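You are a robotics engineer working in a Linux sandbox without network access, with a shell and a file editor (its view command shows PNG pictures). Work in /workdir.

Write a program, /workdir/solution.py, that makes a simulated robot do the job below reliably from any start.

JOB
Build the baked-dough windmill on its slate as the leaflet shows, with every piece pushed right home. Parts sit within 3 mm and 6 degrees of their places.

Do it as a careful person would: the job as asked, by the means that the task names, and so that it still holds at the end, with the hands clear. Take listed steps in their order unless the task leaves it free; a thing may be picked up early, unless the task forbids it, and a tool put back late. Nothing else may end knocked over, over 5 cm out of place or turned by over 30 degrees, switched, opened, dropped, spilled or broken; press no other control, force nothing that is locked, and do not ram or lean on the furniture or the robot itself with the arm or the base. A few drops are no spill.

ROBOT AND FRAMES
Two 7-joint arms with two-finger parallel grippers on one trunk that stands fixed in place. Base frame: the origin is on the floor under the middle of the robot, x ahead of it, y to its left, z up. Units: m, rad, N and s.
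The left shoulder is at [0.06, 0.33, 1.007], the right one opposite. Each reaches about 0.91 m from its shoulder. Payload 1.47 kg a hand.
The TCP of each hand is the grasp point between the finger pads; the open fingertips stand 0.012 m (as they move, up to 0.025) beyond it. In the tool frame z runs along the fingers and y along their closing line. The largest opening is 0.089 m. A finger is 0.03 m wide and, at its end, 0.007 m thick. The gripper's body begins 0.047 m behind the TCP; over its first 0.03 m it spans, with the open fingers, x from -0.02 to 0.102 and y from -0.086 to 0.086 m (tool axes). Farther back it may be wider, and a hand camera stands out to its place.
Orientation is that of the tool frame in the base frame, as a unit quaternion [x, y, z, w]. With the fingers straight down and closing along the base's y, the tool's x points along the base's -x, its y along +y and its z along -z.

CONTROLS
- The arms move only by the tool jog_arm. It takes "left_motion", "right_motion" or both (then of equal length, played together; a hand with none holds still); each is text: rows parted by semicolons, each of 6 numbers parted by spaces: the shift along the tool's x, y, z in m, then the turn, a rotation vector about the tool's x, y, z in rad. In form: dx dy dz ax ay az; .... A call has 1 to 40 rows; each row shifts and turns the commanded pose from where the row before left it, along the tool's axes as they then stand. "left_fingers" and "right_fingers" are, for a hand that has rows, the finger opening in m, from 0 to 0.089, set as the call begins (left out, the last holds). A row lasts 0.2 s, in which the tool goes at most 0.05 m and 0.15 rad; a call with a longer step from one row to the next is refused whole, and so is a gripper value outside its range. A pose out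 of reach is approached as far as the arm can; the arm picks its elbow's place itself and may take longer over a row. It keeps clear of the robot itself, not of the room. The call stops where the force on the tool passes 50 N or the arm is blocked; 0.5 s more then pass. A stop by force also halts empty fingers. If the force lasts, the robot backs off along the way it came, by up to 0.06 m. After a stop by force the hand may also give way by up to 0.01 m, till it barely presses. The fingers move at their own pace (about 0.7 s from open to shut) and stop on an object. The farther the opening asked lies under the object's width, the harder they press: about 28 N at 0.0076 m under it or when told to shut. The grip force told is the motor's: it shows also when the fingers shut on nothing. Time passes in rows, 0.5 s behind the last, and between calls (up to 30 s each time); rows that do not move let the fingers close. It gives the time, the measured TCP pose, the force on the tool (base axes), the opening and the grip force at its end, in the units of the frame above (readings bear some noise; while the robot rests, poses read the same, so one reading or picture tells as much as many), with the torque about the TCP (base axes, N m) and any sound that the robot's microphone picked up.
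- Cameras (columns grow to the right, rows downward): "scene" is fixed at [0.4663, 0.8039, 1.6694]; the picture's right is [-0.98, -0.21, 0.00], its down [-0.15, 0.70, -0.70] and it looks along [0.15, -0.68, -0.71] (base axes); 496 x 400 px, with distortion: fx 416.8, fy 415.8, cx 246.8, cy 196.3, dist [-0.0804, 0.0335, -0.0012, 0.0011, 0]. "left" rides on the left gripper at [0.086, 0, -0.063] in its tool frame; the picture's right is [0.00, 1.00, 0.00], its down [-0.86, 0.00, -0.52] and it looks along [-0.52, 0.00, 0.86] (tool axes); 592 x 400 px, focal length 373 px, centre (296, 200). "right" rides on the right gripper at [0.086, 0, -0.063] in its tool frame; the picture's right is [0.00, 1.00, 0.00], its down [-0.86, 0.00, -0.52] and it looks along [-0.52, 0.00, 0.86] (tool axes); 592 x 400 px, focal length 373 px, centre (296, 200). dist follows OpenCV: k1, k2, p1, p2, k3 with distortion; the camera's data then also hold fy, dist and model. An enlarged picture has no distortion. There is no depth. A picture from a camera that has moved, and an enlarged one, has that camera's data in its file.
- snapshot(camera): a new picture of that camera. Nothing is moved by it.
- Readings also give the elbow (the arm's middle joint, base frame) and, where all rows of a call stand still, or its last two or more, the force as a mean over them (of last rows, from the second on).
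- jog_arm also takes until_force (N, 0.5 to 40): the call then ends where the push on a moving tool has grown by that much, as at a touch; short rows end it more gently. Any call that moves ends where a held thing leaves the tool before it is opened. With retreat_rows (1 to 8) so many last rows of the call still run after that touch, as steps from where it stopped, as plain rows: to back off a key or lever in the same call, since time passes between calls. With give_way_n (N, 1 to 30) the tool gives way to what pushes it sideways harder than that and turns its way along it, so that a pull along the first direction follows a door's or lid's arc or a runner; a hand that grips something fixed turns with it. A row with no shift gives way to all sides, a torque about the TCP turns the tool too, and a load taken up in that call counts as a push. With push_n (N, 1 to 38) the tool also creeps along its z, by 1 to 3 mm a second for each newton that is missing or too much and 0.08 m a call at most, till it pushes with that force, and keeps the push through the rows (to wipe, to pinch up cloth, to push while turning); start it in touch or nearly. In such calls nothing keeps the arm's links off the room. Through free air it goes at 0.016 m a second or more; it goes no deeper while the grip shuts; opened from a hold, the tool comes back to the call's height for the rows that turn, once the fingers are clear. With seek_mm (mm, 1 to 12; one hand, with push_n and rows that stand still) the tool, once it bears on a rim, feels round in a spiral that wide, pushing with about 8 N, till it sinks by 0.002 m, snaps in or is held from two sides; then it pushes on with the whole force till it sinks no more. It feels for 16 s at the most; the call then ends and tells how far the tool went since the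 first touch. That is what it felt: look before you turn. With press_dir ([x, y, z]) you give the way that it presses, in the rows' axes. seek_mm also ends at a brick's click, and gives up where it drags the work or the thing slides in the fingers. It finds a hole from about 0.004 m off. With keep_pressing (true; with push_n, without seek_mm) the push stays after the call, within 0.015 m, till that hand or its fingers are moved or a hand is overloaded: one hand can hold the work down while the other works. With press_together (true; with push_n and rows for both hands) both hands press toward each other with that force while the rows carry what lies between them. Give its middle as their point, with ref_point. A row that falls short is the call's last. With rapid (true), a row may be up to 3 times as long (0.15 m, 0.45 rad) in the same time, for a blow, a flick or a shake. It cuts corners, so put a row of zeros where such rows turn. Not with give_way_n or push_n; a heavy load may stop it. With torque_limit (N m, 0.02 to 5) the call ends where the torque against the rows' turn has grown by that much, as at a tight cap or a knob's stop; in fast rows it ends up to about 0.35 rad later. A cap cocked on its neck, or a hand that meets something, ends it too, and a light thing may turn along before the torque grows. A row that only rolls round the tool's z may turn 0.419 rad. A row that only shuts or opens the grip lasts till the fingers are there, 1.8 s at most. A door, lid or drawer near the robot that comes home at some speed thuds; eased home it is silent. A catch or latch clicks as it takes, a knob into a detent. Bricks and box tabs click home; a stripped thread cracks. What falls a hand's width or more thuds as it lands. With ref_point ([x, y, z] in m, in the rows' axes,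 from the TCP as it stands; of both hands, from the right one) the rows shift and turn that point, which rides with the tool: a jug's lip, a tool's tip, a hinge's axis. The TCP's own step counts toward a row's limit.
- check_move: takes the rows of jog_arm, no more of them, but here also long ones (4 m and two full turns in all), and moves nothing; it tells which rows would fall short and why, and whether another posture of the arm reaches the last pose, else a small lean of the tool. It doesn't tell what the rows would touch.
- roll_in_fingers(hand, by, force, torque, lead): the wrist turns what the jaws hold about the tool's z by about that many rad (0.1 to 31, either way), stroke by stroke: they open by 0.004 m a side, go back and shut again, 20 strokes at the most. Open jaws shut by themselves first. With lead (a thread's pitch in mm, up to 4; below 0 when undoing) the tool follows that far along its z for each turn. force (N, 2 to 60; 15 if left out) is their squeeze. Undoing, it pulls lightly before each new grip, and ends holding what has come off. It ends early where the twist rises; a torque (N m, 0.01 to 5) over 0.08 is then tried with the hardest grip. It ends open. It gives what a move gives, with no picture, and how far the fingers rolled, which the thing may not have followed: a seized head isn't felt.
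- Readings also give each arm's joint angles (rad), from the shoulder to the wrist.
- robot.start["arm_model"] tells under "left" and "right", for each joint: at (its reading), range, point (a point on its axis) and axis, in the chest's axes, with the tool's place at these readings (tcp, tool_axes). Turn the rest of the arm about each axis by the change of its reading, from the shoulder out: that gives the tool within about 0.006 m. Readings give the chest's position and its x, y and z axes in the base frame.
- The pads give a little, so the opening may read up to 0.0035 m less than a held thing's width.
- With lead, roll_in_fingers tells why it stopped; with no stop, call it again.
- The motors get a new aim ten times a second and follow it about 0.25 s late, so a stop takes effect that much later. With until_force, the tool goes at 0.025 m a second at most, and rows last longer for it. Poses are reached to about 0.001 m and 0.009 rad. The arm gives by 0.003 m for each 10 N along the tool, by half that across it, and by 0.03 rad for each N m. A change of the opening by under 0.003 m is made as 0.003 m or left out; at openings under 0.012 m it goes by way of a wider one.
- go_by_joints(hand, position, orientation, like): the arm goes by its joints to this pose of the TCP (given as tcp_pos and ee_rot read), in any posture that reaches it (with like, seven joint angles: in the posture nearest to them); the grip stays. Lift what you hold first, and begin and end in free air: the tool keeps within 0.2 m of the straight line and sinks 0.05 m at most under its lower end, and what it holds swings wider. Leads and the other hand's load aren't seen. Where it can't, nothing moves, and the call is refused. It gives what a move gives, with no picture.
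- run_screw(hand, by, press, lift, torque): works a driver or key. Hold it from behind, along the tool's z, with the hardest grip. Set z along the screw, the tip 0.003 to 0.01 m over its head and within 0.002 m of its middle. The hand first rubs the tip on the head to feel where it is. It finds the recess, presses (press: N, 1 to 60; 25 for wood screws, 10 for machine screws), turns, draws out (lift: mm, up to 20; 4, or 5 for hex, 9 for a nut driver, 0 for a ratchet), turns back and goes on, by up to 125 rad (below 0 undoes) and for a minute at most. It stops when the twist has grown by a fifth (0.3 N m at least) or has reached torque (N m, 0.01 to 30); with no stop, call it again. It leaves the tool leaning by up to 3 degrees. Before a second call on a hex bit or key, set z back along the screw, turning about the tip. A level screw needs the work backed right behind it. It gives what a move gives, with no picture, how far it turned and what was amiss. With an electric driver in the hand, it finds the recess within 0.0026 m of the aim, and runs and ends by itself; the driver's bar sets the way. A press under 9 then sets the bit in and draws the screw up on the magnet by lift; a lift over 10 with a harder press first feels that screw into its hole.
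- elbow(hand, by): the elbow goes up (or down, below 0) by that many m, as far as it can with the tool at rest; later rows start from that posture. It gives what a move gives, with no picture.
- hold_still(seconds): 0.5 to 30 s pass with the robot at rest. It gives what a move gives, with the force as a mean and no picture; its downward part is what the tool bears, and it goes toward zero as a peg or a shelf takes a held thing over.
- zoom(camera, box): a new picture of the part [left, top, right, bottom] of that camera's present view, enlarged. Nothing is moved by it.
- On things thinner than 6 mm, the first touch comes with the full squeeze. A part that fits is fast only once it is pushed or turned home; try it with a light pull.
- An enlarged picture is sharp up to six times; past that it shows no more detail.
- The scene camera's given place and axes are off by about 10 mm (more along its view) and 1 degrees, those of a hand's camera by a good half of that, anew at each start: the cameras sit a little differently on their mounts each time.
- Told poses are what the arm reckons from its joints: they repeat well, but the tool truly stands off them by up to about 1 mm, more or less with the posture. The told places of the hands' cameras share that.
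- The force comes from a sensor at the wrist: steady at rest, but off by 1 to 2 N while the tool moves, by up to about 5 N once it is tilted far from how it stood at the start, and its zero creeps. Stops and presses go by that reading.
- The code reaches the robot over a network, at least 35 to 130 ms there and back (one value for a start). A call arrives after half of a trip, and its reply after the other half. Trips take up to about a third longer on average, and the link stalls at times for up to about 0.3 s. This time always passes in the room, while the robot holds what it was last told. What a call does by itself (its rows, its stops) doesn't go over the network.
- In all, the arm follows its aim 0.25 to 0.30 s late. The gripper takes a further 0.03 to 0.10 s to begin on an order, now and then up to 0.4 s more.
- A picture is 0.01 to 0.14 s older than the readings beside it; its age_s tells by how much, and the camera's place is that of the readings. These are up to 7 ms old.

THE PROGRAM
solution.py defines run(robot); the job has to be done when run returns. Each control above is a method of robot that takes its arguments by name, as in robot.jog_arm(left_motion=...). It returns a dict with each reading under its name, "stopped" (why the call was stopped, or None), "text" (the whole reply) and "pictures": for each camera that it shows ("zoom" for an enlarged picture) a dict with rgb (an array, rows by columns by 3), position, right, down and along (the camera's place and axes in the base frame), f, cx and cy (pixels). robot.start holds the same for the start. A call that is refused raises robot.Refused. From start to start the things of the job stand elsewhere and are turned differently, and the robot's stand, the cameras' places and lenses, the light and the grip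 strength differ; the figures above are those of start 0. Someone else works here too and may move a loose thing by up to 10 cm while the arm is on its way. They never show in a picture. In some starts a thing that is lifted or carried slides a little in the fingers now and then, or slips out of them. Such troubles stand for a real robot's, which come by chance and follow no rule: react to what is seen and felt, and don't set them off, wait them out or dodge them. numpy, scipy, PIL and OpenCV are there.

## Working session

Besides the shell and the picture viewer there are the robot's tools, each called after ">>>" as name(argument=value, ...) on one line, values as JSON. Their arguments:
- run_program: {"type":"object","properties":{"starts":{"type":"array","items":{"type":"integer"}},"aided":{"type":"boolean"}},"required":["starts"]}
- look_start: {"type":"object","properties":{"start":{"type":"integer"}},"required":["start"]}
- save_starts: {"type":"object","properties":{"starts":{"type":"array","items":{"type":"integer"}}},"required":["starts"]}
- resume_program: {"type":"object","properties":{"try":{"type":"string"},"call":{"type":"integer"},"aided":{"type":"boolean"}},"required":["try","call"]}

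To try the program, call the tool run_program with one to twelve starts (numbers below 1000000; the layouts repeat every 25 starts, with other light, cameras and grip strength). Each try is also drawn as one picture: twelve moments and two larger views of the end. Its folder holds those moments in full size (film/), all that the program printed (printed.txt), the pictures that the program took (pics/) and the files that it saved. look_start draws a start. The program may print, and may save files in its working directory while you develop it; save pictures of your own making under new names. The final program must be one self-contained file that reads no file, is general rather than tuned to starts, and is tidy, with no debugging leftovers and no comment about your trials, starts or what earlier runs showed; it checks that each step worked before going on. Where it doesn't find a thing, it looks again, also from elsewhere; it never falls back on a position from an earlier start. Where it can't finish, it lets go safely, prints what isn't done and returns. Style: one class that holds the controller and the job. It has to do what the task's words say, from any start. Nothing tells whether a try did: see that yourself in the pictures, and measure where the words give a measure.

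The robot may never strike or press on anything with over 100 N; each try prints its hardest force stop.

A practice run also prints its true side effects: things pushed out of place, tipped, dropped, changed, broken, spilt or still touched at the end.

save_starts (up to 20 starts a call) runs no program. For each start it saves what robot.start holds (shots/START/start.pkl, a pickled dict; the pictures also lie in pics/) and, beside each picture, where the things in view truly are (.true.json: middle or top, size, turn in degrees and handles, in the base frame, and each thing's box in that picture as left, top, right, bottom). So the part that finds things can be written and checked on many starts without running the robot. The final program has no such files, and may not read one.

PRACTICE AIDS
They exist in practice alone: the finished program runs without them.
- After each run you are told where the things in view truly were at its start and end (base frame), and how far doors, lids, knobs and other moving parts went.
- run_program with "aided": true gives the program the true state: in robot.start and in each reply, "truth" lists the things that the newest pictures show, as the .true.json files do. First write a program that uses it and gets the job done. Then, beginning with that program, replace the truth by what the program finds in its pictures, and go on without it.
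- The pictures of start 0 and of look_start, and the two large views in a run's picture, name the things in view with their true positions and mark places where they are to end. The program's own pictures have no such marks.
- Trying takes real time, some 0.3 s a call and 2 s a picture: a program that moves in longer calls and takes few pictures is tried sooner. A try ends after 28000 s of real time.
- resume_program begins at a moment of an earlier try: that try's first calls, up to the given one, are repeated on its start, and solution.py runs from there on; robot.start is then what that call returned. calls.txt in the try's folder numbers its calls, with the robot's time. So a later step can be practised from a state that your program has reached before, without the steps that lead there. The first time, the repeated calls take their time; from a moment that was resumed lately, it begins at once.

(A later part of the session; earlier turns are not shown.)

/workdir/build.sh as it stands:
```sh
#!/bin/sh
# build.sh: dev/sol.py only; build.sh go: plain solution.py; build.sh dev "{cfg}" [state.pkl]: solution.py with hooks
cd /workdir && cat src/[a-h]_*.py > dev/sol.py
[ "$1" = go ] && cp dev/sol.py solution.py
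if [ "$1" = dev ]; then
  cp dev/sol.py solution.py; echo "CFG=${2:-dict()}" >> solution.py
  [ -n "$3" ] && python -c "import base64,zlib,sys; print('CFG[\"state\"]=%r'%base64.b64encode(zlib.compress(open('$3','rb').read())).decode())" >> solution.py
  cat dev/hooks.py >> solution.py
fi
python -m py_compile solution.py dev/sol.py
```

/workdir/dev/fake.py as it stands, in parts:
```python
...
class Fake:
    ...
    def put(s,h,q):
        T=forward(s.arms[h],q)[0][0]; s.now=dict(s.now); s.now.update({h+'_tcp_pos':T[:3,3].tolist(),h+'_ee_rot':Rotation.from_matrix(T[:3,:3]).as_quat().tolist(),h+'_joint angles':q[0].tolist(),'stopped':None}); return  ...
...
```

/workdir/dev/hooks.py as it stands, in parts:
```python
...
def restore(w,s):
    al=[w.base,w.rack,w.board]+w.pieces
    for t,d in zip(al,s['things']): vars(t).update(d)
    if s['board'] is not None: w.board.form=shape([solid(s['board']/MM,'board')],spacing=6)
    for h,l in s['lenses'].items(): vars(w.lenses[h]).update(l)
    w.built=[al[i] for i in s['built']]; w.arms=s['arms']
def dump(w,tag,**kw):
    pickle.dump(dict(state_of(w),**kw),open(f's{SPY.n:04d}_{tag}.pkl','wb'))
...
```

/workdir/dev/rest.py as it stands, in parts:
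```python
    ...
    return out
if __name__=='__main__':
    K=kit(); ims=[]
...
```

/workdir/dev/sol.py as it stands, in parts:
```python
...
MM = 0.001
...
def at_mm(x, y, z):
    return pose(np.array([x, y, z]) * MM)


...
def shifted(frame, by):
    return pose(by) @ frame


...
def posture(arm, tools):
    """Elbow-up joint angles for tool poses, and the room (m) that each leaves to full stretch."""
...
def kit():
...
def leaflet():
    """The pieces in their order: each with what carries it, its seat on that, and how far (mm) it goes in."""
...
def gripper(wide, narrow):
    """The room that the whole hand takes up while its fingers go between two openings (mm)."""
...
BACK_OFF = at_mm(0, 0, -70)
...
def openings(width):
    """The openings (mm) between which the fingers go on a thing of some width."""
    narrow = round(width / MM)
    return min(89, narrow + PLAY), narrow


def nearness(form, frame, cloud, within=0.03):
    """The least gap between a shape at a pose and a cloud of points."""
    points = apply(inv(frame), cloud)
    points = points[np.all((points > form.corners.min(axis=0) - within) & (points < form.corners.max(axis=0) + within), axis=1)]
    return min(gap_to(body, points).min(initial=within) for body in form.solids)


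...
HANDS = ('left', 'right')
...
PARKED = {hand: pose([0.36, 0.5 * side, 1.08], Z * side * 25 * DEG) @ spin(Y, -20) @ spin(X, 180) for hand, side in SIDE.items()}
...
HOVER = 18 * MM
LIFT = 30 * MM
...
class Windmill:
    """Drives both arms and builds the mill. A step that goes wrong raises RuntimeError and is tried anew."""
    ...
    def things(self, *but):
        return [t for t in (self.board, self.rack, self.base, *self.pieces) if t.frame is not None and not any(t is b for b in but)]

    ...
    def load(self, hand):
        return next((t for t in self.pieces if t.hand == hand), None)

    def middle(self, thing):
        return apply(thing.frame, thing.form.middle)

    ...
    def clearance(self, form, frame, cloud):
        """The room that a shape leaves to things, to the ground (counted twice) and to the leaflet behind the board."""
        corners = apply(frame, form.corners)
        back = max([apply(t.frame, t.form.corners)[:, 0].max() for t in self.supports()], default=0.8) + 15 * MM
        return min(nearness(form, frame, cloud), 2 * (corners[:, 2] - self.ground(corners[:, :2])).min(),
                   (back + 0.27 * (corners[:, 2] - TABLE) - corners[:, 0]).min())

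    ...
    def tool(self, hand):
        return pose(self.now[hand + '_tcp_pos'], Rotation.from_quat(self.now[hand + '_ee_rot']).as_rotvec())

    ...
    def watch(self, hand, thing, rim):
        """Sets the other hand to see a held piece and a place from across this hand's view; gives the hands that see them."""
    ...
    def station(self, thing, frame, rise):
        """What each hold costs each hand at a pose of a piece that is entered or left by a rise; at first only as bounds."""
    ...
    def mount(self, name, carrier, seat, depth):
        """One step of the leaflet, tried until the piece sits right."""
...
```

```bash
cd /workdir && sed -n 301,660p src/g_main.py
```

```text
        kind, others = thing.kind, self.screens(thing)
        spots = likely_spots(views, kind.form, spots, self.ground, others)
        racked = np.isclose(self.ground(spots), self.rack.frame[2, 3])
        turns, fits = np.vstack([headings(kind, stance) for stance in stances]), []
        loose = spots if thing.frame is not None else spots[~racked]
        if len(loose):
            fits += search(views, kind, lying(kind.form, turns, loose, self.ground), FREE if len(stances) > 1 else FLAT, others)
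        if kind.sunk is not None and racked.any():
            frames = lying(kind.form, headings(kind, np.eye(4)), spots[racked], self.ground)
            frames[:, 2, 3] = self.rack.frame[2, 3] - kind.sunk * MM
            fits += search(views, kind, frames, FLAT, others)
        thing.mark, thing.frame = max(fits, key=lambda fit: fit[0], default=(0, pose([*spots[0], TABLE])))
        return thing.mark > FOUND

    def hand_for(self, place):
        return 'left' if place[1] > 0 else 'right'

    def study(self, thing, field):
        """Pictures of the place of a piece from three sides."""
        place = self.middle(thing)
        hand, views = self.hand_for(place), []
        self.park(OTHER[hand])
        for heading, slant in ((70, 45), (0, 0), (-70, 45)):
            if self.aim(hand, [place], 0.28, slanting(heading, slant), but=[thing]):
                views.append(self.look(hand, place, field))
        return views

    def seek(self, thing):
        """Finds a piece anew: where it was, then near there, then anywhere."""
        kind = thing.kind
        any_way = [*kind.stances, *map(upright, directions(60))]
        close = 2 * kind.form.radius + 0.05
        for within in (0, 0.14, np.inf):
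            last = thing.frame
            if within:
                views = self.study(thing, 0.32) if within < 1 else self.scan('left') + self.scan('right')
                self.hunt(thing, views, kind.stances, self.spots(grain(kind.form), self.middle(thing), within))
            views, place = self.study(thing, close), self.middle(thing)
            if views:
                fits = []
                for stances in ([np.eye(4), *kind.stances], any_way):
                    self.hunt(thing, views, stances, self.spots(grain(kind.form) * 0.7, place, 0.025))
                    fits.append((thing.mark + (0.03 if stances is not any_way else 0), thing.frame))
                thing.mark, thing.frame = max(fits, key=lambda fit: fit[0])
                if thing.mark > FOUND:
                    return
            thing.frame = last
        raise RuntimeError(f'the {thing.name} is not to be seen')

    def spot(self, thing, views):
        """Checks in new pictures that a piece is about where it was, and takes its place from them."""
        level = max((stance[2, :3] @ (thing.frame @ thing.kind.alike)[:, 2, :3].T).max() for stance in [np.eye(4), *thing.kind.stances]) > 0.998
        spread = FLAT * [1, 1, 1.5, 1, 1, 0.5] if level else FREE * [1, 1, 0.7, 0.3, 0.3, 0.5]
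        guesses = nudged(thing.frame, self.middle(thing), RANDOM.normal(size=(3000, 6)) * spread)
        thing.mark, frame = search(views, thing.kind, guesses, spread, self.screens(thing))[0]
        if thing.mark < FOUND:
            raise RuntimeError(f'the {thing.name} is not where it was')
        thing.frame = frame

    def register(self, views, things, sweep=24):
        """Fits things together to pictures from one hand and, less well placed, from the other; gives each one's mark."""
        starts, pivots, spreads, sizes = [t.frame for t in things], [], [], []
        for thing in things:
            held = thing.hand is not None
            pivots.append(framed(self.middle(thing), *self.tool(thing.hand)[:3, :3].T) if held else pose(self.middle(thing)))
            squash = min(1, self.opening(thing.hand) / thing.width) if held else 1
            sizes.append(np.array([squash ** -0.4, squash, squash ** -0.4, 1]))
            spreads += [IN_HAND if held else STEADY if thing is self.base else LOOSE, 0.001 + (1 - squash) * np.array([0.2, 0.3])]
        spread = np.concatenate([*spreads, [3 * MM] * 3, [0.004] * 3])
        about = self.middle(things[-1])

        def placed(numbers, sized):
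            rows = numbers[:-6].reshape(-1, 8)
            return [pivot @ pose(row[:3], row[3:6]) @ (np.diag(size + [row[6], row[7], row[6], 0]) if sized else np.eye(4)) @ inv(pivot) @ start
                    for row, pivot, size, start in zip(rows, pivots, sizes, starts)]

        def placing(numbers):
            frames, slip = placed(numbers, True), nudged(np.eye(4), about, numbers[-6:])
            return [inv(camera(view)) @ (frame if view.hand == views[0].hand else slip @ frame) for frame in frames for view in views]

        numbers, rest = np.zeros(len(spread)), self.screens(*things)
        for reaches in ((sweep, 6, 4), (4, 3, 2, 2)):
            frames = placed(numbers, False)
            seen = [sighting(view, thing.form, frame, view.screens + rest + [(t.form, f, MM) for t, f in zip(things, frames) if t is not thing])
                    for thing, frame in zip(things, placed(numbers, True)) for view in views]
            numbers, _ = adjust(seen, placing, spread, reaches, numbers)
        shown, count = placing(numbers), len(views)
        marks = [agreement(seen[i:i + count], shown[i:i + count])[0] for i in range(0, len(seen), count)]
        for thing, frame, mark in zip(things, placed(numbers, False), marks):
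            if mark > FOUND and thing is self.base:
                self.base_at(frame)
            elif mark > FOUND:
                thing.frame = frame
                thing.grasp = inv(self.tool(thing.hand)) @ frame if thing.hand else None
        return marks

    def watch(self, hand, thing, rim):
        """Sets the other hand to see a held piece and a place from across this hand's view; gives the hands that see them."""
        own = unit(rim - (self.tool(hand) @ CAMERA)[:3, 3])
        skin = apply(thing.frame, thing.form.skin)
        lead = skin[np.argsort(length(skin - rim))[:len(skin) // 3]].mean(axis=0)
        points = [*(rim + 0.008 * SPHERE[::50] * [1, 1, 0] + [0, 0, 2 * MM]), *(lead + 0.008 * SPHERE[::50])]
        costs = 2.5 * (SPHERE @ own) ** 2 + 2 * (SPHERE[:, 2] + 0.5) ** 2
        return [hand, OTHER[hand]] if self.aim(OTHER[hand], points, 0.33, costs, but=[thing]) else [hand]

    # ------------------------------------------------------------ choosing holds

    def station(self, thing, frame, rise):
        """What each hold costs each hand at a pose of a piece that is entered or left by a rise; at first only as bounds."""
        grips, frames = holds(thing.kind), frame @ thing.kind.alike
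        heads = frames[:, None] @ grips.heads
        dips = np.zeros(heads.shape[:2])
        for width in set(grips.spans):
            dips[:, grips.spans == width] = (heads[:, grips.spans == width, 2, :3] @ gripper(*openings(width)).corners.T).min(axis=-1)
        centre = apply(frame, thing.form.middle)
        gaps = 2 * (frames[:, 2] @ grips.tools[:, :, 3].T + dips[:, grips.group] - self.ground(centre[:2]))
        hopeful = heads[..., 2, 3] + dips > self.ground(centre[:2]) - 0.025
        efforts = np.full((2, *hopeful.shape), np.inf)
        efforts[:, hopeful] = self.efforts(heads[hopeful], rise)
        cloud = self.cloud(thing)
        costs = efforts[..., grips.group] + crowding(gaps)
        return SimpleNamespace(grips=grips, frames=frames, rise=rise, gaps=gaps, efforts=efforts[..., grips.group], costs=costs, least=costs.min(axis=1),
                               exact=np.zeros(gaps.shape, bool), cloud=cloud[length(cloud - centre) < 0.33])

    def efforts(self, tools, rise):
        poses = np.vstack([tools, tools @ BACK_OFF, shifted(tools, rise)])
        slant = 0.3 * np.arccos(np.clip(-tools[:, :3, 2] @ unit(rise), -1, 1))
        return [effort(self.arms[hand], poses).reshape(3, -1).max(axis=0) + slant for hand in HANDS]

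    def probe(self, station, side, hold):
        """Makes the cost of a hold at a station exact; tells whether it was so already."""
        grips, turn = station.grips, station.costs[side, :, hold].argmin()
        if station.exact[turn, hold]:
            return True
        tool, form = station.frames[turn] @ grips.tools[hold], gripper(*openings(grips.widths[hold]))
        gap = np.inf
        for frame, slack in ((tool, 0), (tool @ at_mm(0, 0, -18), 0), (tool @ at_mm(0, 0, -40), MM), (tool @ BACK_OFF, 8 * MM),
                             (shifted(tool, station.rise / 2), 0), (shifted(tool, station.rise), MM)):
            if gap > -3 * MM:
                gap = min(gap, self.clearance(form, frame, station.cloud) - slack)
        kin = np.flatnonzero(grips.group == grips.group[hold])
        station.gaps[turn, kin] = np.minimum(station.gaps[turn, kin], np.where(station.exact[turn, kin], np.inf,
                                                                              gap + length((grips.tools[kin] - grips.tools[hold])[:, :3, 3])))
        station.exact[turn, hold] = True
        if gap > MM:
            station.efforts[:, turn, hold] = np.ravel(self.efforts(tool[None], station.rise))
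        station.costs[:, turn, kin] = station.efforts[:, turn, kin] + crowding(station.gaps[turn, kin])
        station.least[:, kin] = station.costs[:, :, kin].min(axis=1)
        return False

    def link(self, source, target, worst=np.inf):
        """The cheapest hold that serves at two stations, or None."""
        grips, best = source.grips, None
        for count in range(800):
            totals = grips.costs + source.least + target.least
            if best:
                totals[best.side, best.hold] = np.inf
            side, hold = np.unravel_index(totals.argmin(), totals.shape)
            if totals[side, hold] >= (best.cost - 0.05 - 0.004 * count if best else worst):
                break
            ends = (source, target) if source.least[side, hold] > target.least[side, hold] else (target, source)
            while not all([self.probe(end, side, hold) for end in ends]) and np.isfinite(source.least[side, hold] + target.least[side, hold]):
                if grips.costs[hold] + source.least[side, hold] + target.least[side, hold] > totals[side, hold] + 1:
                    break
            else:
                cost = grips.costs[hold] + source.least[side, hold] + target.least[side, hold]
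                if cost < (best.cost if best else worst):
                    start, goal = (end.frames[end.costs[side, :, hold].argmin()] for end in (source, target))
                    best = SimpleNamespace(cost=cost, side=side, hold=hold, hand=HANDS[side], tool=grips.tools[hold], width=grips.widths[hold],
                                           start=start, goal=goal, rise=source.rise, final=False)
        return best

    def free_spots(self, thing, count):
        """Places on the board with the most room round them."""
        spots = self.spots(0.01)
        reach = thing.form.radius * 0.6
        level = np.all([np.isclose(self.ground(spots + reach * way), self.board.frame[2, 3]) for way in SPHERE[240:260, :2]], axis=0)
        spots = spots[level]
        room = KDTree(self.cloud(thing, self.board)[::3, :2]).query(spots)[0] - thing.form.radius
        merit, chosen = np.minimum(room, 0.05) - 0.05 * length(spots - [0.52, 0]), []
        while len(chosen) < count and (room > 0.008).any():
            chosen.append(spots[np.where(room > 0.008, merit, -1).argmax()])
            room[length(spots - chosen[-1]) < 0.13] = 0
        return chosen

    def rests(self, thing):
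        """Stations at which a piece may be laid down to be taken anew."""
        kind, stations = thing.kind, []
        for spot, stance in product(self.free_spots(thing, 3), kind.stances):
            folds = np.sum(kind.alike[:, :3, :3] @ stance[2, :3] @ stance[2, :3] > 0.999)
            for turn in spin(Z, np.arange(0, 360 / folds, 30)) @ stance @ pose(-kind.form.middle):
                height = self.board.frame[2, 3] - apply(turn, kind.form.corners)[:, 2].min()
                stations.append(self.station(thing, shifted(turn, [*spot, height]), Z * LIFT))
        return stations

    def route(self, thing, goal, rise):
        """The hold with which to take a piece: to its seat, or to a rest from which it can get there."""
        source, target = self.station(thing, thing.frame, Z * LIFT), self.station(thing, goal, rise)
        best = self.link(source, target)
        if best:
            best.final = True
        if not best or best.cost > 6:
            def rough(one, other):
                return (one.grips.costs + one.least + other.least).min()

            rests, worst = self.rests(thing), best.cost - 1 if best else np.inf
            for rest in sorted(rests, key=lambda r: rough(source, r) + rough(r, target))[:25]:
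                second = self.link(rest, target, 2 * worst - rough(source, rest))
                first = second and second.cost < worst and self.link(source, rest, 2 * worst - second.cost)
                if first:
                    best, worst = first, (first.cost + second.cost) / 2
            if not best:
                lasts = [rest for rest in sorted(rests, key=lambda r: rough(r, target))[:25] if self.link(rest, target)]
                order = sorted(rests, key=lambda r: rough(source, r) + min([rough(r, last) for last in lasts], default=np.inf))
                best = next(filter(None, (self.link(source, rest) for rest in order[:25] if lasts)), None)
        if not best:
            raise RuntimeError(f'no hold takes the {thing.name} to its seat')
        return best

    # ------------------------------------------------------------ handling

    def pick(self, thing, plan):
        """Takes a piece up; gives up, telling so, where it stands otherwise than the plan has it."""
        hand, wide = plan.hand, openings(plan.width)[0] * MM
        self.park(OTHER[hand])
        if self.drift(hand) > 0.5:
            self.park(hand)
        self.travel(hand, plan.start @ plan.tool @ BACK_OFF, wide)
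        self.spot(thing, [self.look(hand, self.middle(thing), 2 * thing.form.radius + 0.04)])
        shift, angle = offset(thing.kind, thing.frame, plan.start)
        if shift > 6 * MM or angle > 8 * DEG:
            return False
        goal = nearest_alike(thing.kind, thing.frame, plan.start) @ plan.tool
        self.glide(hand, goal @ at_mm(0, 0, -45))
        if not self.glide(hand, goal, 4 * MM, until_force=5):
            if length((self.tool(hand) - goal)[:3, 3]) > 3.5 * MM:
                thing.mark = 0
                raise RuntimeError(f'the fingers met something on the way to the {thing.name}')
            self.glide(hand, shifted(self.tool(hand), Z * MM))
        self.move(hand, opening=plan.width + MM)
        self.move(hand, opening=plan.width - (3 if plan.width < 0.01 else 4) * MM, rest=3)
        if not self.gripping(hand) or abs(self.opening(hand) - plan.width + MM) > 3 * MM:
            thing.mark = 0
            raise RuntimeError(f'the fingers did not get the {thing.name}')
        thing.hand, thing.width = hand, plan.width
        thing.grasp = shifted(inv(plan.tool), (inv(self.tool(hand)) @ goal)[:3, 3] * [1, 0, 1])
        self.glide(hand, shifted(self.tool(hand), plan.rise), 6 * MM, rest=1)
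        return True

    def let_go(self, hand):
        """Opens the fingers and draws them back."""
        thing = self.load(hand)
        if thing:
            thing.hand = None
        self.move(hand, opening=openings(thing.width)[0] * MM if thing else self.opening(hand) + PLAY * MM, rest=3)
        self.move(hand, np.vstack([straight(self.tool(hand), self.tool(hand) @ at_mm(0, 0, -24), 8 * MM),
                                   straight(self.tool(hand) @ at_mm(0, 0, -24), self.tool(hand) @ BACK_OFF)]))

    def set_down(self, thing, goal):
        hand = thing.hand
        self.travel(hand, shifted(goal, Z * LIFT) @ inv(thing.grasp))
        self.register([self.look(hand, self.middle(thing), 2 * thing.form.radius + 0.03)], [thing])
        self.glide(hand, shifted(goal, Z * 8 * MM) @ inv(thing.grasp))
        self.glide(hand, shifted(goal, -Z * 3 * MM) @ inv(thing.grasp), 2 * MM, until_force=3)
        self.let_go(hand)
        thing.frame = goal

    def insert(self, thing, goal, parent, seat, depth):
        """Brings a held piece before its seat, lines it up by both cameras and pushes it home."""
        hand, seated = thing.hand, inv(parent.frame) @ goal

        def tool_at(height):
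            return shifted(parent.frame @ seated, (parent.frame @ seat)[:3, 2] * height) @ inv(thing.grasp)

        self.travel(hand, tool_at(depth + HOVER))
        rim = apply(parent.frame @ seat, Z * (depth + min(0, thing.form.corners[:, 2].min())))
        eyes, level = self.watch(hand, thing, rim), abs((parent.frame @ seat)[2, 2]) < 0.5
        for _ in range(4):
            for _ in range(4):
                marks = self.register([self.look(eye, (rim + self.middle(thing)) / 2, 0.11) for eye in eyes], [parent, thing])
                if min(marks) < FOUND:
                    raise RuntimeError(f'the {thing.name} or its seat does not look as it should')
                error = miss((inv(parent.frame @ seat) @ thing.frame)[None], (inv(seat) @ seated)[None])[0]
                self.glide(hand, tool_at(depth + 6 * MM), 6 * MM)
                if length(error[:2]) < (0.8 if level else 1.5) * MM and length(error[3:]) < 0.03:
                    break
            self.glide(hand, tool_at(-0.5 * MM if level else -2 * MM), 2 * MM, until_force=4)
            if (self.tool(hand) - tool_at(0))[:3, 3] @ (parent.frame @ seat)[:3, 2] < 3 * MM:
                self.let_go(hand)
                thing.frame = parent.frame @ seated
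                return self.verify(thing, parent, seat, eyes)
            self.glide(hand, shifted(self.tool(hand), (tool_at(depth + 10 * MM) - self.tool(hand))[:3, 3]), 4 * MM)
        raise RuntimeError(f'the {thing.name} does not go in')

    def verify(self, thing, parent, seat, eyes):
        marks = self.register([self.look(eye, self.middle(thing), 0.12) for eye in eyes], [parent, thing])
        shift, angle = offset(thing.kind, thing.frame, parent.frame @ seat)
        thing.mark = marks[1]
        if thing.mark < FOUND or shift > 2.5 * MM or angle > 5 * DEG:
            raise RuntimeError(f'the {thing.name} does not sit right')

    def put_away(self, hand):
        """Frees a hand after a step went wrong: what it holds is laid on the board."""
        thing = self.load(hand)
        if thing:
            tool = self.tool(hand)
            self.park(OTHER[hand])
            side, grips = HANDS.index(hand), holds(thing.kind)
            hold = length((grips.tools - inv(thing.grasp))[:, :3].reshape(-1, 12)).argmin()
            for rest in sorted(self.rests(thing), key=lambda r: r.least[side, hold]):
                while not self.probe(rest, side, hold):
                    pass
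                if np.isfinite(rest.least[side, hold]):
                    return self.set_down(thing, rest.frames[rest.costs[side, :, hold].argmin()])
        if next(self.room_at(hand, [self.tool(hand)], None))[0] < 0.015 or thing:
            self.let_go(hand)

    def mount(self, name, carrier, seat, depth):
        """One step of the leaflet, tried until the piece sits right."""
        parent = next(t for t in self.built if t.name == carrier)
        spares = [t for t in self.pieces if t.name == name and not any(t is b for b in self.built)]
        thing = min(spares, key=lambda t: length(self.middle(t) - apply(parent.frame, seat[:3, 3])))
        for attempt in range(10):
            try:
                if thing.mark < FOUND + 0.1:
                    self.seek(thing)
                goal = parent.frame @ seat
                plan = self.route(thing, goal, goal[:3, 2] * (depth + HOVER))
                if self.pick(thing, plan):
                    if plan.final:
                        self.insert(thing, plan.goal, parent, seat, depth)
                        return self.built.append(thing)
                    self.set_down(thing, plan.goal)
            except (RuntimeError, self.robot.Refused) as trouble:
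                print(f'Trying again: {trouble}.')
                for hand in HANDS:
                    self.put_away(hand)
        raise RuntimeError(f'the {name} could not be mounted')

    def build(self):
        try:
            self.survey()
            for name, carrier, seat, depth in leaflet():
                self.mount(name, carrier, seat, depth * MM)
        except (RuntimeError, self.robot.Refused) as trouble:
            print(f'Stopped: {trouble}. Not mounted: {", ".join(name for name, *_ in leaflet()[len(self.built) - 1:])}.')
        for hand in HANDS:
            self.park(hand)


def run(robot):
    Windmill(robot).build()
```

```bash
cd /workdir && cat dev/hooks.py dev/fake.py dev/f0.py dev/r.py dev/s3.py dev/both.sh; nproc; free -m
```

```text
# ======== DEV HOOKS
import pickle, time, traceback, base64, zlib
np.set_printoptions(precision=2, suppress=True, linewidth=200)
TN={'little flour sack':'flour sack','large tower storey':'large storey','medium tower storey':'medium storey','small tower storey':'small storey','dark windmill roof':'roof','windmill base':'base','square axle':'axle','hub ring':'hub cap','dark sail cross-arm':'dark sail','light sail cross-arm':'light sail','slotted drying block':'rack'}
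CFG=globals().get('CFG',{})
class Spy:
    def __init__(s,robot,n=0):
        s.r=robot; s.n=n; s.start=robot.start; s.Refused=robot.Refused; s.truth=robot.start.get('truth',[]); s.t=robot.start['time_s']
    def __getattr__(s,name):
        f=getattr(s.r,name)
        def call(**kw):
            s.n+=1
            try: out=f(**kw)
            except s.Refused as e: LOG('REFUSED',name,e); raise
            s.t=out.get('time_s',s.t)
            if out.get('pictures') and 'truth' in out: s.truth=out['truth']
            if out.get('stopped') and 'as much as was asked' not in out['stopped']: LOG('STOP',name,out['stopped'])
            extra=[l for l in out.get('text','').split('\n') if l and not l.startswith(('left_','right_','chest','time_s','left joints','right joints','stopped'))] if name in('jog_arm','go_by_joints') else []
            if extra: LOG('TEXT',extra)
            return out
        return call
SPY=None; T0=time.time(); DEPTH=[0]
def LOG(*a):
    with open('log.txt','a') as f: print(f'{SPY.n:4d} {SPY.t:5.0f}s '+' '*DEPTH[0],*a,file=f)
def state_of(w):
    al=[w.base,w.rack,w.board]+w.pieces
    return dict(things=[{k:v for k,v in vars(t).items() if k not in('kind','form')} for t in al],board=None if w.board.form is None else w.board.form.corners,lenses={h:dict(vars(l)) for h,l in w.lenses.items()},
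                now={k:v for k,v in w.now.items() if k not in('pictures','truth','arm_model')},built=[next(i for i,t in enumerate(al) if t is b) for b in w.built],n=SPY.n if SPY else 0,arms=w.arms,truth=SPY.truth if SPY else [])
def restore(w,s):
    al=[w.base,w.rack,w.board]+w.pieces
    for t,d in zip(al,s['things']): vars(t).update(d)
    if s['board'] is not None: w.board.form=shape([solid(s['board']/MM,'board')],spacing=6)
    for h,l in s['lenses'].items(): vars(w.lenses[h]).update(l)
    w.built=[al[i] for i in s['built']]; w.arms=s['arms']
def dump(w,tag,**kw):
    pickle.dump(dict(state_of(w),**kw),open(f's{SPY.n:04d}_{tag}.pkl','wb'))
def vinfo(views): return [v.info for v in views]
def idx(w,t): return next(i for i,x in enumerate([w.base,w.rack,w.board]+w.pieces) if x is t)
def vs_truth(w,t):
    if t.frame is None: return ''
    c=[(length(w.middle(t)-x['centre']),x) for x in SPY.truth if TN.get(x['name'],x['name'])==t.name]
    if not c: return ''
    x=min(c,key=lambda a:a[0])[1]
    return f"truth-err {(w.middle(t)-x['centre'])*1000} yaw {np.degrees(np.arctan2(t.frame[1,0],t.frame[0,0])):.1f}/{x['yaw']} tilt {np.degrees(np.arccos(np.clip(t.frame[2,2],-1,1))):.1f}/{x['tilt']}"
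def wrap(name,before=None,after=None):
    f=getattr(Windmill,name)
    def g(w,*a,**k):
        t=time.process_time(); b=before(w,*a,**k) if before else None; DEPTH[0]+=1
        try: r=f(w,*a,**k)
        except RuntimeError as e: DEPTH[0]-=1; LOG('!!',name,e); raise
        DEPTH[0]-=1
        if after: after(w,r,b,f'[{time.process_time()-t:.1f}s]',*a,**k)
        return r
    setattr(Windmill,name,g)
def a_look(w,v,b,t,hand,*a,**k): v.info=dict(n=SPY.n,hand=hand,opening=v.opening,other=w.tool(OTHER[hand]),oo=w.opening(OTHER[hand]))
wrap('look',None,a_look)
wrap('find_base',None,lambda w,r,b,t:LOG('base',w.base.frame[:3,3],vs_truth(w,w.base),t))
wrap('calibrate',lambda w,h:dump(w,'cal'),lambda w,r,b,t,h:LOG('calibrated',h,w.lenses[h].mount[:3,3]*1000,turn_of(w.lenses[h].mount)*1000,w.lenses[h].dough,vs_truth(w,w.base),t))
def b_hunt(w,th,views,st,sp):
    if th.name=='gallery deck' and th.frame is None: dump(w,'survey',views=vinfo(views),truth0=SPY.start.get('truth'))
    elif th.frame is not None: dump(w,'hunt',views=vinfo(views),i=idx(w,th),stances=st,spots=sp)
wrap('hunt',b_hunt,lambda w,r,b,t,th,*a:LOG('hunt',th.name,round(th.mark,2),w.middle(th)*1000,vs_truth(w,th),t))
wrap('seek',lambda w,th:LOG('seek',th.name))
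def b_spot(w,th,views): dump(w,'spot',views=vinfo(views),i=idx(w,th)); return th.frame
wrap('spot',b_spot,lambda w,r,b,t,th,v:LOG('spot',th.name,round(th.mark,2),'moved',np.array(offset(th.kind,th.frame,b))*[1000,57.3],vs_truth(w,th),t))
def b_reg(w,views,things,*a,**k): dump(w,'reg',views=vinfo(views),i=[idx(w,t) for t in things]); return [t.frame for t in things]
def a_reg(w,r,b,t,views,things,*a,**k):
    for th,f,m in zip(things,b,r): LOG('reg',len(views),th.name,round(m,2),'moved',(w.middle(th)-apply(f,th.form.middle))*1000,np.degrees(turn_of(th.frame@inv(f))),vs_truth(w,th),t)
wrap('register',b_reg,a_reg)
def b_route(w,th,goal,rise,*a,**k): dump(w,'route',i=idx(w,th),goal=goal,rise=rise)
wrap('route',b_route,lambda w,p,b,t,th,*a,**k:LOG('route',th.name,p.hand,'final' if p.final else 'REST',round(p.cost,2),'w',round(p.width*1000),'z src',(p.start@p.tool)[:3,2],'dst',(p.goal@p.tool)[:3,2],t))
wrap('pick',None,lambda w,r,b,t,th,p:LOG('picked',r,'o',w.opening(p.hand),'F',w.now[p.hand+'_finger_force'],t))
def b_let(w,h):
    th=w.load(h); LOG('let go',th and th.name,w.now[h+'_force'],w.now['stopped'] and 'by force',th and w.middle(th)*1000)
wrap('let_go',b_let)
wrap('watch',None,lambda w,r,b,t,h,*a:LOG('watch',r,(w.tool(OTHER[h])@CAMERA)[:3,2],t))
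def a_verify(w,r,b,t,th,parent,seat,*a): LOG('VERIFIED',th.name,np.array(offset(th.kind,th.frame,parent.frame@seat))*[1000,57.3],apply(inv(parent.frame@seat),w.middle(th))*1000-th.form.middle*1000)
wrap('verify',None,a_verify)
def b_mount(w,name,*a):
    dump(w,'mount'); LOG('==== MOUNT',name,f'real {time.time()-T0:.0f}')
    if len(w.built)-1>=CFG.get('stop',99): raise SystemExit
wrap('mount',b_mount)
for nm in ('travel','insert','set_down','put_away'): wrap(nm)
def run(robot):
    global SPY
    st=pickle.loads(zlib.decompress(base64.b64decode(CFG['state']))) if 'state' in CFG else None
    SPY=Spy(robot,st['n'] if st else 0)
    if st: SPY.start=dict(robot.start,**st['now'],arm_model=None,pictures={h:dict(f=l['focal']) for h,l in st['lenses'].items()}); globals()['arm_model']=lambda s,h: st['arms'][h]
    w=Windmill(SPY)
    if st:
        restore(w,st); w.survey=lambda:None; full=leaflet(); mount=w.mount; skip=[len(w.built)-1]
        def m(*a):
            if skip[0]: skip[0]-=1
            else: mount(*a)
        w.mount=m
    try: w.build()
    except SystemExit: pass
    except Exception: LOG(traceback.format_exc()); print(traceback.format_exc()[-600:])
    LOG('END',len(w.built)-1,f'real {time.time()-T0:.0f}'); dump(w,'end')
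# kinematic fake robot + perception stubs for planner tests
import sys,pickle,time,json; sys.path.insert(0,'dev')
from sol import *
np.set_printoptions(precision=2,suppress=True,linewidth=200)
class Fake:
    class Refused(Exception): pass
    def __init__(s,st):
        s.start=pickle.load(open(f'shots/{st}/start.pkl','rb')); s.now=dict(s.start); s.arms={h:arm_model(s.start,h) for h in HANDS}; s.rows=0
    def put(s,h,q):
        T=forward(s.arms[h],q)[0][0]; s.now=dict(s.now); s.now.update({h+'_tcp_pos':T[:3,3].tolist(),h+'_ee_rot':Rotation.from_matrix(T[:3,:3]).as_quat().tolist(),h+'_joint angles':q[0].tolist(),'stopped':None}); return s.now
    def go_by_joints(s,hand,position,orientation,like): s.rows+=15; return s.put(hand,np.array([like]))
    def jog_arm(s,**k):
        h='left' if 'left_motion' in k else 'right'; q=np.array([s.now[h+'_joint angles']]); T=forward(s.arms[h],q)[0][0]
        for r in k[h+'_motion'].split(';'):
            r=np.array(r.split(),float); assert length(r[:3])<=.05 and length(r[3:])<=.15,r; T=T@pose(r[:3],r[3:]); s.rows+=1
            for _ in range(2): q=follow(s.arms[h],q,T[None])
        s.rows+=2.5; s.put(h,q)
        if h+'_fingers' in k:
            o=k[h+'_fingers']; d=s.now[h+'_opening']-o; s.now[h+'_finger_force']=7 if 0.0035<d<0.0055 else 0; s.now[h+'_opening']=o+(.0026 if s.now[h+'_finger_force'] else 0)
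        return s.now
    def snapshot(s,camera): return {'pictures':{camera:s.start['pictures'][camera]}}
    def zoom(s,camera,box): return {'pictures':{'zoom':s.start['pictures'][camera]}}
from fake import *
for st in map(int,sys.argv[1:]):
    r=Fake(st); w=Windmill(r); t=time.time()
    b=[x for x in json.load(open(f'shots/{st}/pics/000_scene.true.json'))['things'] if x['name']=='windmill base'][0]
    for h in HANDS: w.park(h)
    print(st,b['centre'],[len(w.overview('left',np.array([.64,.03,TABLE]),distance=.48))],(w.tool('left')@CAMERA)[:3,2:].T); w.park('left')
    w.base.frame=pose(np.array(b['centre'])+[0,0,.011],Z*b['yaw']*DEG)
    look=w.look
    def lk(h,*a): print('   ',h,(w.tool(h)@CAMERA)[:3,2],w.angles(h)[0],round(w.drift(h),2),round(time.time()-t,1)); return look(h,*a)
    w.look=lk
    for h in HANDS:
        for wr in (-1.3,0,1.3): w.overview(h,w.base.frame[:3,3],distance=.31,wrist=wr)
        w.scan(h)
    print('rows',r.rows)
# replay helpers
import sys,pickle,time,json,glob; sys.path.insert(0,'dev')
from sol import *
from PIL import Image
exec(open('dev/hooks.py').read().split("def dump(")[0])
class Dummy:
    class Refused(Exception): pass
    start=pickle.load(open('shots/1/start.pkl','rb'))
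_K=kit()
import sol; sol.kit=lambda:_K
def world(path):
    s=pickle.load(open(path,'rb')); w=Windmill(Dummy); restore(w,s); w.now=s['now']; d=path.rsplit('/',1)[0]
    V=[]; calls=[int(l.split()[0]) for l in open(d+'/calls.txt') if l.split()[-1] in('snapshot','zoom')] if glob.glob(d+'/calls.txt') else [4,7,9,11,13,15,17,19,21,25,27,29,31,33,35,37,39]
    files=sorted((f for f in glob.glob(d+'/pics/*.png') if '/000_' not in f),key=lambda f:int(f.rsplit('/',1)[1].split('_')[0])); files=dict(zip(calls[::-1],files[::-1]))
    for i in s.get('views',[]):
        f=files[i['n']]; p=json.load(open(f[:-3]+'json')); p['rgb']=np.array(Image.open(f).convert('RGB'))
        v=view_of(p,i['hand'],i['opening'],w.lenses); v.screens.append((gripper(*[round(i['oo']/MM)]*2),i['other'],2*MM)); v.rgb=p['rgb']; V.append(v)
    w.all=[w.base,w.rack,w.board]+w.pieces
    return w,V,s
def draw(v,items,scale=1.5,crop=None,gamma=0.75,colour=(0,255,255)):
    im=cv2.resize((255*(v.rgb/255.)**gamma).astype(np.uint8),None,fx=scale,fy=scale,interpolation=cv2.INTER_CUBIC); allp=[]
    for form,frame,others in items:
        s=sighting(v,form,frame,others)
        if not len(s.points): continue
        uv=pixels(v,apply(inv(camera(v))@frame,s.points)); allp.append(uv)
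        for u in uv: cv2.circle(im,tuple(np.round(((u+.5)*scale-.5)*16).astype(int)),11,colour,-1,cv2.LINE_AA,4)
    if crop and allp:
        c=(np.vstack(allp).min(0)+np.vstack(allp).max(0))/2*scale; im=cv2.getRectSubPix(im,crop,tuple(map(float,c)))
    elif crop: im=np.zeros((crop[1],crop[0],3),np.uint8)
    return im
def sheet(ims,cols,name='dev/v.png'):
    ims=[cv2.resize(i,ims[0].shape[1::-1]) for i in ims]; ims=list(ims)+[np.zeros_like(ims[0])]*(-len(ims)%cols)
    cv2.imwrite(name,np.vstack([np.hstack(ims[i:i+cols]) for i in range(0,len(ims),cols)])[...,::-1])
def terr(w,t,T):
    c=[(length(w.middle(t)-x['centre']),x) for x in T or [] if TN.get(x['name'],x['name'])==t.name]
    return min(c,key=lambda a:a[0]) if c else (None,None)
from r import *
import resource
for st in sys.argv[1:]:
    w,V,s=world(glob.glob(f'runs/*_start{st}/s*_survey.pkl')[-1]); T=s['truth0']; t=time.process_time(); w.rack.frame=None
    w.board.form,w.board.frame=find_board(V,w.base.frame[:2,3],TABLE+.012)
    w.find_pieces(V); o=[]
    for th in w.pieces:
        e,x=terr(w,th,T)
        if (e or 0)>.0045 or th.mark<.4: o.append(f"{th.name} {th.mark:.2f} e{(e or 0)*1000:.0f}")
    print(st,f'{time.process_time()-t:.0f}s',resource.getrusage(0).ru_maxrss//1000,'MB rack',((w.rack.frame-w.base.frame)[:2,3]*1000).round(),o,flush=True)
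    pickle.dump(state_of(w),open(f'dev/lay{st}.pkl','wb'))
#!/bin/bash
# both.sh script a b c ... : runs on two cores
export OPENBLAS_NUM_THREADS=1; s=$1; shift; n=$(( ($# + 1) / 2 ))
python $s "${@:1:$n}" > /tmp/a.txt 2>&1 & python $s "${@:$((n+1))}" > /tmp/b.txt 2>&1; wait; cat /tmp/a.txt /tmp/b.txt
2
               total        used        free      shared  buff/cache   available
Mem:            3984         321        3528          13         354        3662
Swap:              0           0           0
```

```bash
cd /workdir && cat > dev/p1.py <<'EOF'
# offline planner test on saved layouts
import sys,traceback,resource
from fake import *
import sol
_K=kit(); sol.kit=lambda:_K
exec(open('dev/hooks.py').read().split("def dump(")[0])
V='-v' in sys.argv
def setup(st):
    r=Fake(int(st)%25); w=Windmill(r); s=pickle.load(open(f'dev/lay{st}.pkl','rb')); restore(w,s); r.arms=w.arms
    for h in HANDS: r.put(h,posture(w.arms[h],PARKED[h][None])[0])
    w.now=r.now
    w.look=lambda *a,**k:None; w.spot=lambda *a:None; w.seek=lambda t:None; w.register=lambda v,t,*a,**k:[1]*len(t)
    for t in w.pieces: t.mark=1
    return r,w
if __name__=='__main__':
  for st in [a for a in sys.argv[1:] if a[0]!='-']:
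    r,w=setup(st); print('=====',st,w.base.frame[:3,3],flush=True); out=[]
    route=w.route; watch=w.watch
    def rt(th,*a,**k):
        t=time.process_time(); p=route(th,*a,**k); out.append(f"{p.hand[0]}{'' if p.final else '-REST'} {p.cost:.1f} w{p.width*1000:.0f} "+(f"{(p.start@p.tool)[:3,2]}>{(p.goal@p.tool)[:3,2]}" if V else '')+f"[{time.process_time()-t:.1f}]"); return p
    def wt(h,*a):
        e=watch(h,*a); out.append('2eyes' if len(e)==2 else 'ONE-EYE'); return e
    w.route=rt; w.watch=wt
    for name,carrier,seat,depth in leaflet():
        t=time.process_time(); r0=r.rows; out.clear()
        try: w.mount(name,carrier,seat,depth*MM)
        except Exception as e:
            print(name,out,'FAILED',e); 
            if not isinstance(e,RuntimeError): traceback.print_exc()
            break
        print(f'{name:16s}',' | '.join(out),f'cpu {time.process_time()-t:.1f} sim {(r.rows-r0)*.2:.0f}',flush=True)
    print('rss',resource.getrusage(0).ru_maxrss//1000)
EOF
./build.sh; OPENBLAS_NUM_THREADS=1 timeout 550 python dev/p1.py 100 -v
```

```text
===== 100 [ 0.76 -0.08  0.78]
Trying again: no hold takes the two-window wall to its seat.
Trying again: no hold takes the two-window wall to its seat.
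Trying again: no hold takes the two-window wall to its seat.
Trying again: no hold takes the two-window wall to its seat.
Trying again: no hold takes the two-window wall to its seat.
Trying again: no hold takes the two-window wall to its seat.
Trying again: no hold takes the two-window wall to its seat.
Trying again: no hold takes the two-window wall to its seat.
Trying again: no hold takes the two-window wall to its seat.
Trying again: no hold takes the two-window wall to its seat.
two-window wall [] FAILED the two-window wall could not be mounted
rss 122
```

```bash
cd /workdir && cat > dev/p2.py <<'EOF'
from p1 import *
r,w=setup(sys.argv[1])
for t in w.things(): print(t.name,w.middle(t)*1000,np.degrees(np.arctan2(t.frame[1,0],t.frame[0,0])).round(),t.frame[2,:3])
name,carrier,seat,depth=leaflet()[0]; th=w.pieces[0]; goal=w.base.frame@seat
S=w.station(th,th.frame,Z*LIFT); T=w.station(th,goal,goal[:3,2]*(depth*MM+HOVER))
print(len(S.grips.costs),np.isfinite(S.least).sum(1),np.isfinite(T.least).sum(1),np.isfinite(S.least+T.least).sum(1))
tot=S.grips.costs+S.least+T.least
for i in np.argsort(tot,axis=None)[:6]:
    s,h=np.unravel_index(i,tot.shape); print(s,h,tot[s,h],S.grips.tools[h][:3,2],S.grips.tools[h][:3,3]*1000)
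    for st in (S,T):
        turn=st.costs[s,:,h].argmin(); tool=st.frames[turn]@st.grips.tools[h]; form=gripper(*openings(st.grips.widths[h]))
        print('   ',[round(w.clearance(form,f,st.cloud)*1000,1) for f in (tool,tool@at_mm(0,0,-18),tool@at_mm(0,0,-40),tool@BACK_OFF,shifted(tool,st.rise))],nearness(form,tool,st.cloud))
EOF
python dev/p2.py 100
```

```text
board [701.27 -81.58 746.  ] 90.0 [0. 0. 1.]
rack [650.52 208.27 760.69] 90.0 [-0.01 -0.    1.  ]
base [760.28 -80.58 764.58] -90.0 [0. 0. 1.]
two-window wall [624.67 263.34 788.01] 90.0 [-0.01  0.    1.  ]
door wall [572.41 262.74 787.5 ] 90.0 [-0.01  0.01  1.  ]
one-window wall [676.84 263.09 788.03] 90.0 [0.   0.01 1.  ]
one-window wall [728.98 262.61 788.2 ] 89.0 [-0.    0.01  1.  ]
flour sack [633.55 -29.05 775.3 ] 10.0 [0.   0.02 1.  ]
flour sack [582.81  55.39 776.33] 9.0 [-0.01 -0.01  1.  ]
doorstep [522.2  364.18 749.22] -7.0 [ 0.   -1.   -0.01]
wheat sheaf [729.04 125.34 794.34] -3.0 [-0.01  0.    1.  ]
picket fence [624.72 153.3  779.45] 90.0 [ 0.01 -0.    1.  ]
picket fence [676.97 153.02 779.75] 90.0 [-0.    0.01  1.  ]
gallery deck [ 700.7  -300.93  765.75] -0.0 [ 0.   -0.01  1.  ]
large storey [ 720.63 -436.4   772.87] -0.0 [-0.  0.  1.]
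medium storey [ 605.01 -446.05  772.51] -0.0 [ 0.   -0.01  1.  ]
small storey [ 575.15 -352.78  772.61] 0.0 [-0.  0.  1.]
roof [ 575.12 -239.92  775.75] -0.0 [-0.    0.01  1.  ]
finial [728.06 180.8  776.66] -23.0 [0.01 0.   1.  ]
axle [ 585.44 -138.39  760.7 ] 149.0 [ 1.   -0.   -0.01]
dark sail [824.1  207.29 757.52] 90.0 [ 0.01 -0.    1.  ]
light sail [ 804.92 -396.2   757.35] 90.0 [ 0.   -0.02  1.  ]
hub cap [584.95 -22.28 759.29] 48.0 [0.   0.01 1.  ]
6340 [1654    0] [ 28 296] [0 0]
0 0 inf [0. 0. 1.] [ 0.    0.   -0.74]
    [np.float64(-584.4), np.float64(-620.4), np.float64(-664.4), np.float64(-724.4), np.float64(-524.4)] -0.008575940298040197
    [np.float64(-581.5), np.float64(-617.5), np.float64(-661.5), np.float64(-721.5), np.float64(-527.5)] -0.011198663685962038
0 1 inf [0. 0. 1.] [ 0.    0.   -0.74]
    [np.float64(-584.4), np.float64(-620.4), np.float64(-664.4), np.float64(-724.4), np.float64(-524.4)] -0.008575940298040197
    [np.float64(-581.5), np.float64(-617.5), np.float64(-661.5), np.float64(-721.5), np.float64(-527.5)] -0.011198663685962038
0 2 inf [0. 0. 1.] [ 0.    0.   -2.24]
    [np.float64(-587.4), np.float64(-623.4), np.float64(-667.4), np.float64(-727.4), np.float64(-527.4)] -0.0070759402980403625
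    [np.float64(-584.5), np.float64(-620.5), np.float64(-664.5), np.float64(-724.5), np.float64(-530.5)] -0.010997148205770179
0 3 inf [0. 0. 1.] [ 0.    0.   -2.24]
    [np.float64(-587.4), np.float64(-623.4), np.float64(-667.4), np.float64(-727.4), np.float64(-527.4)] -0.0070759402980403625
    [np.float64(-584.5), np.float64(-620.5), np.float64(-664.5), np.float64(-724.5), np.float64(-530.5)] -0.010997148205770193
0 4 inf [0. 0. 1.] [ 0.    0.   -3.74]
    [np.float64(-590.4), np.float64(-626.4), np.float64(-670.4), np.float64(-730.4), np.float64(-530.4)] -0.006417302676671614
    [np.float64(-587.5), np.float64(-623.5), np.float64(-667.5), np.float64(-727.5), np.float64(-533.5)] -0.010997148205770165
0 5 inf [0. 0. 1.] [ 0.    0.   -3.74]
    [np.float64(-590.4), np.float64(-626.4), np.float64(-670.4), np.float64(-730.4), np.float64(-530.4)] -0.006417302676671614
    [np.float64(-587.5), np.float64(-623.5), np.float64(-667.5), np.float64(-727.5), np.float64(-533.5)] -0.010997148205770179
```

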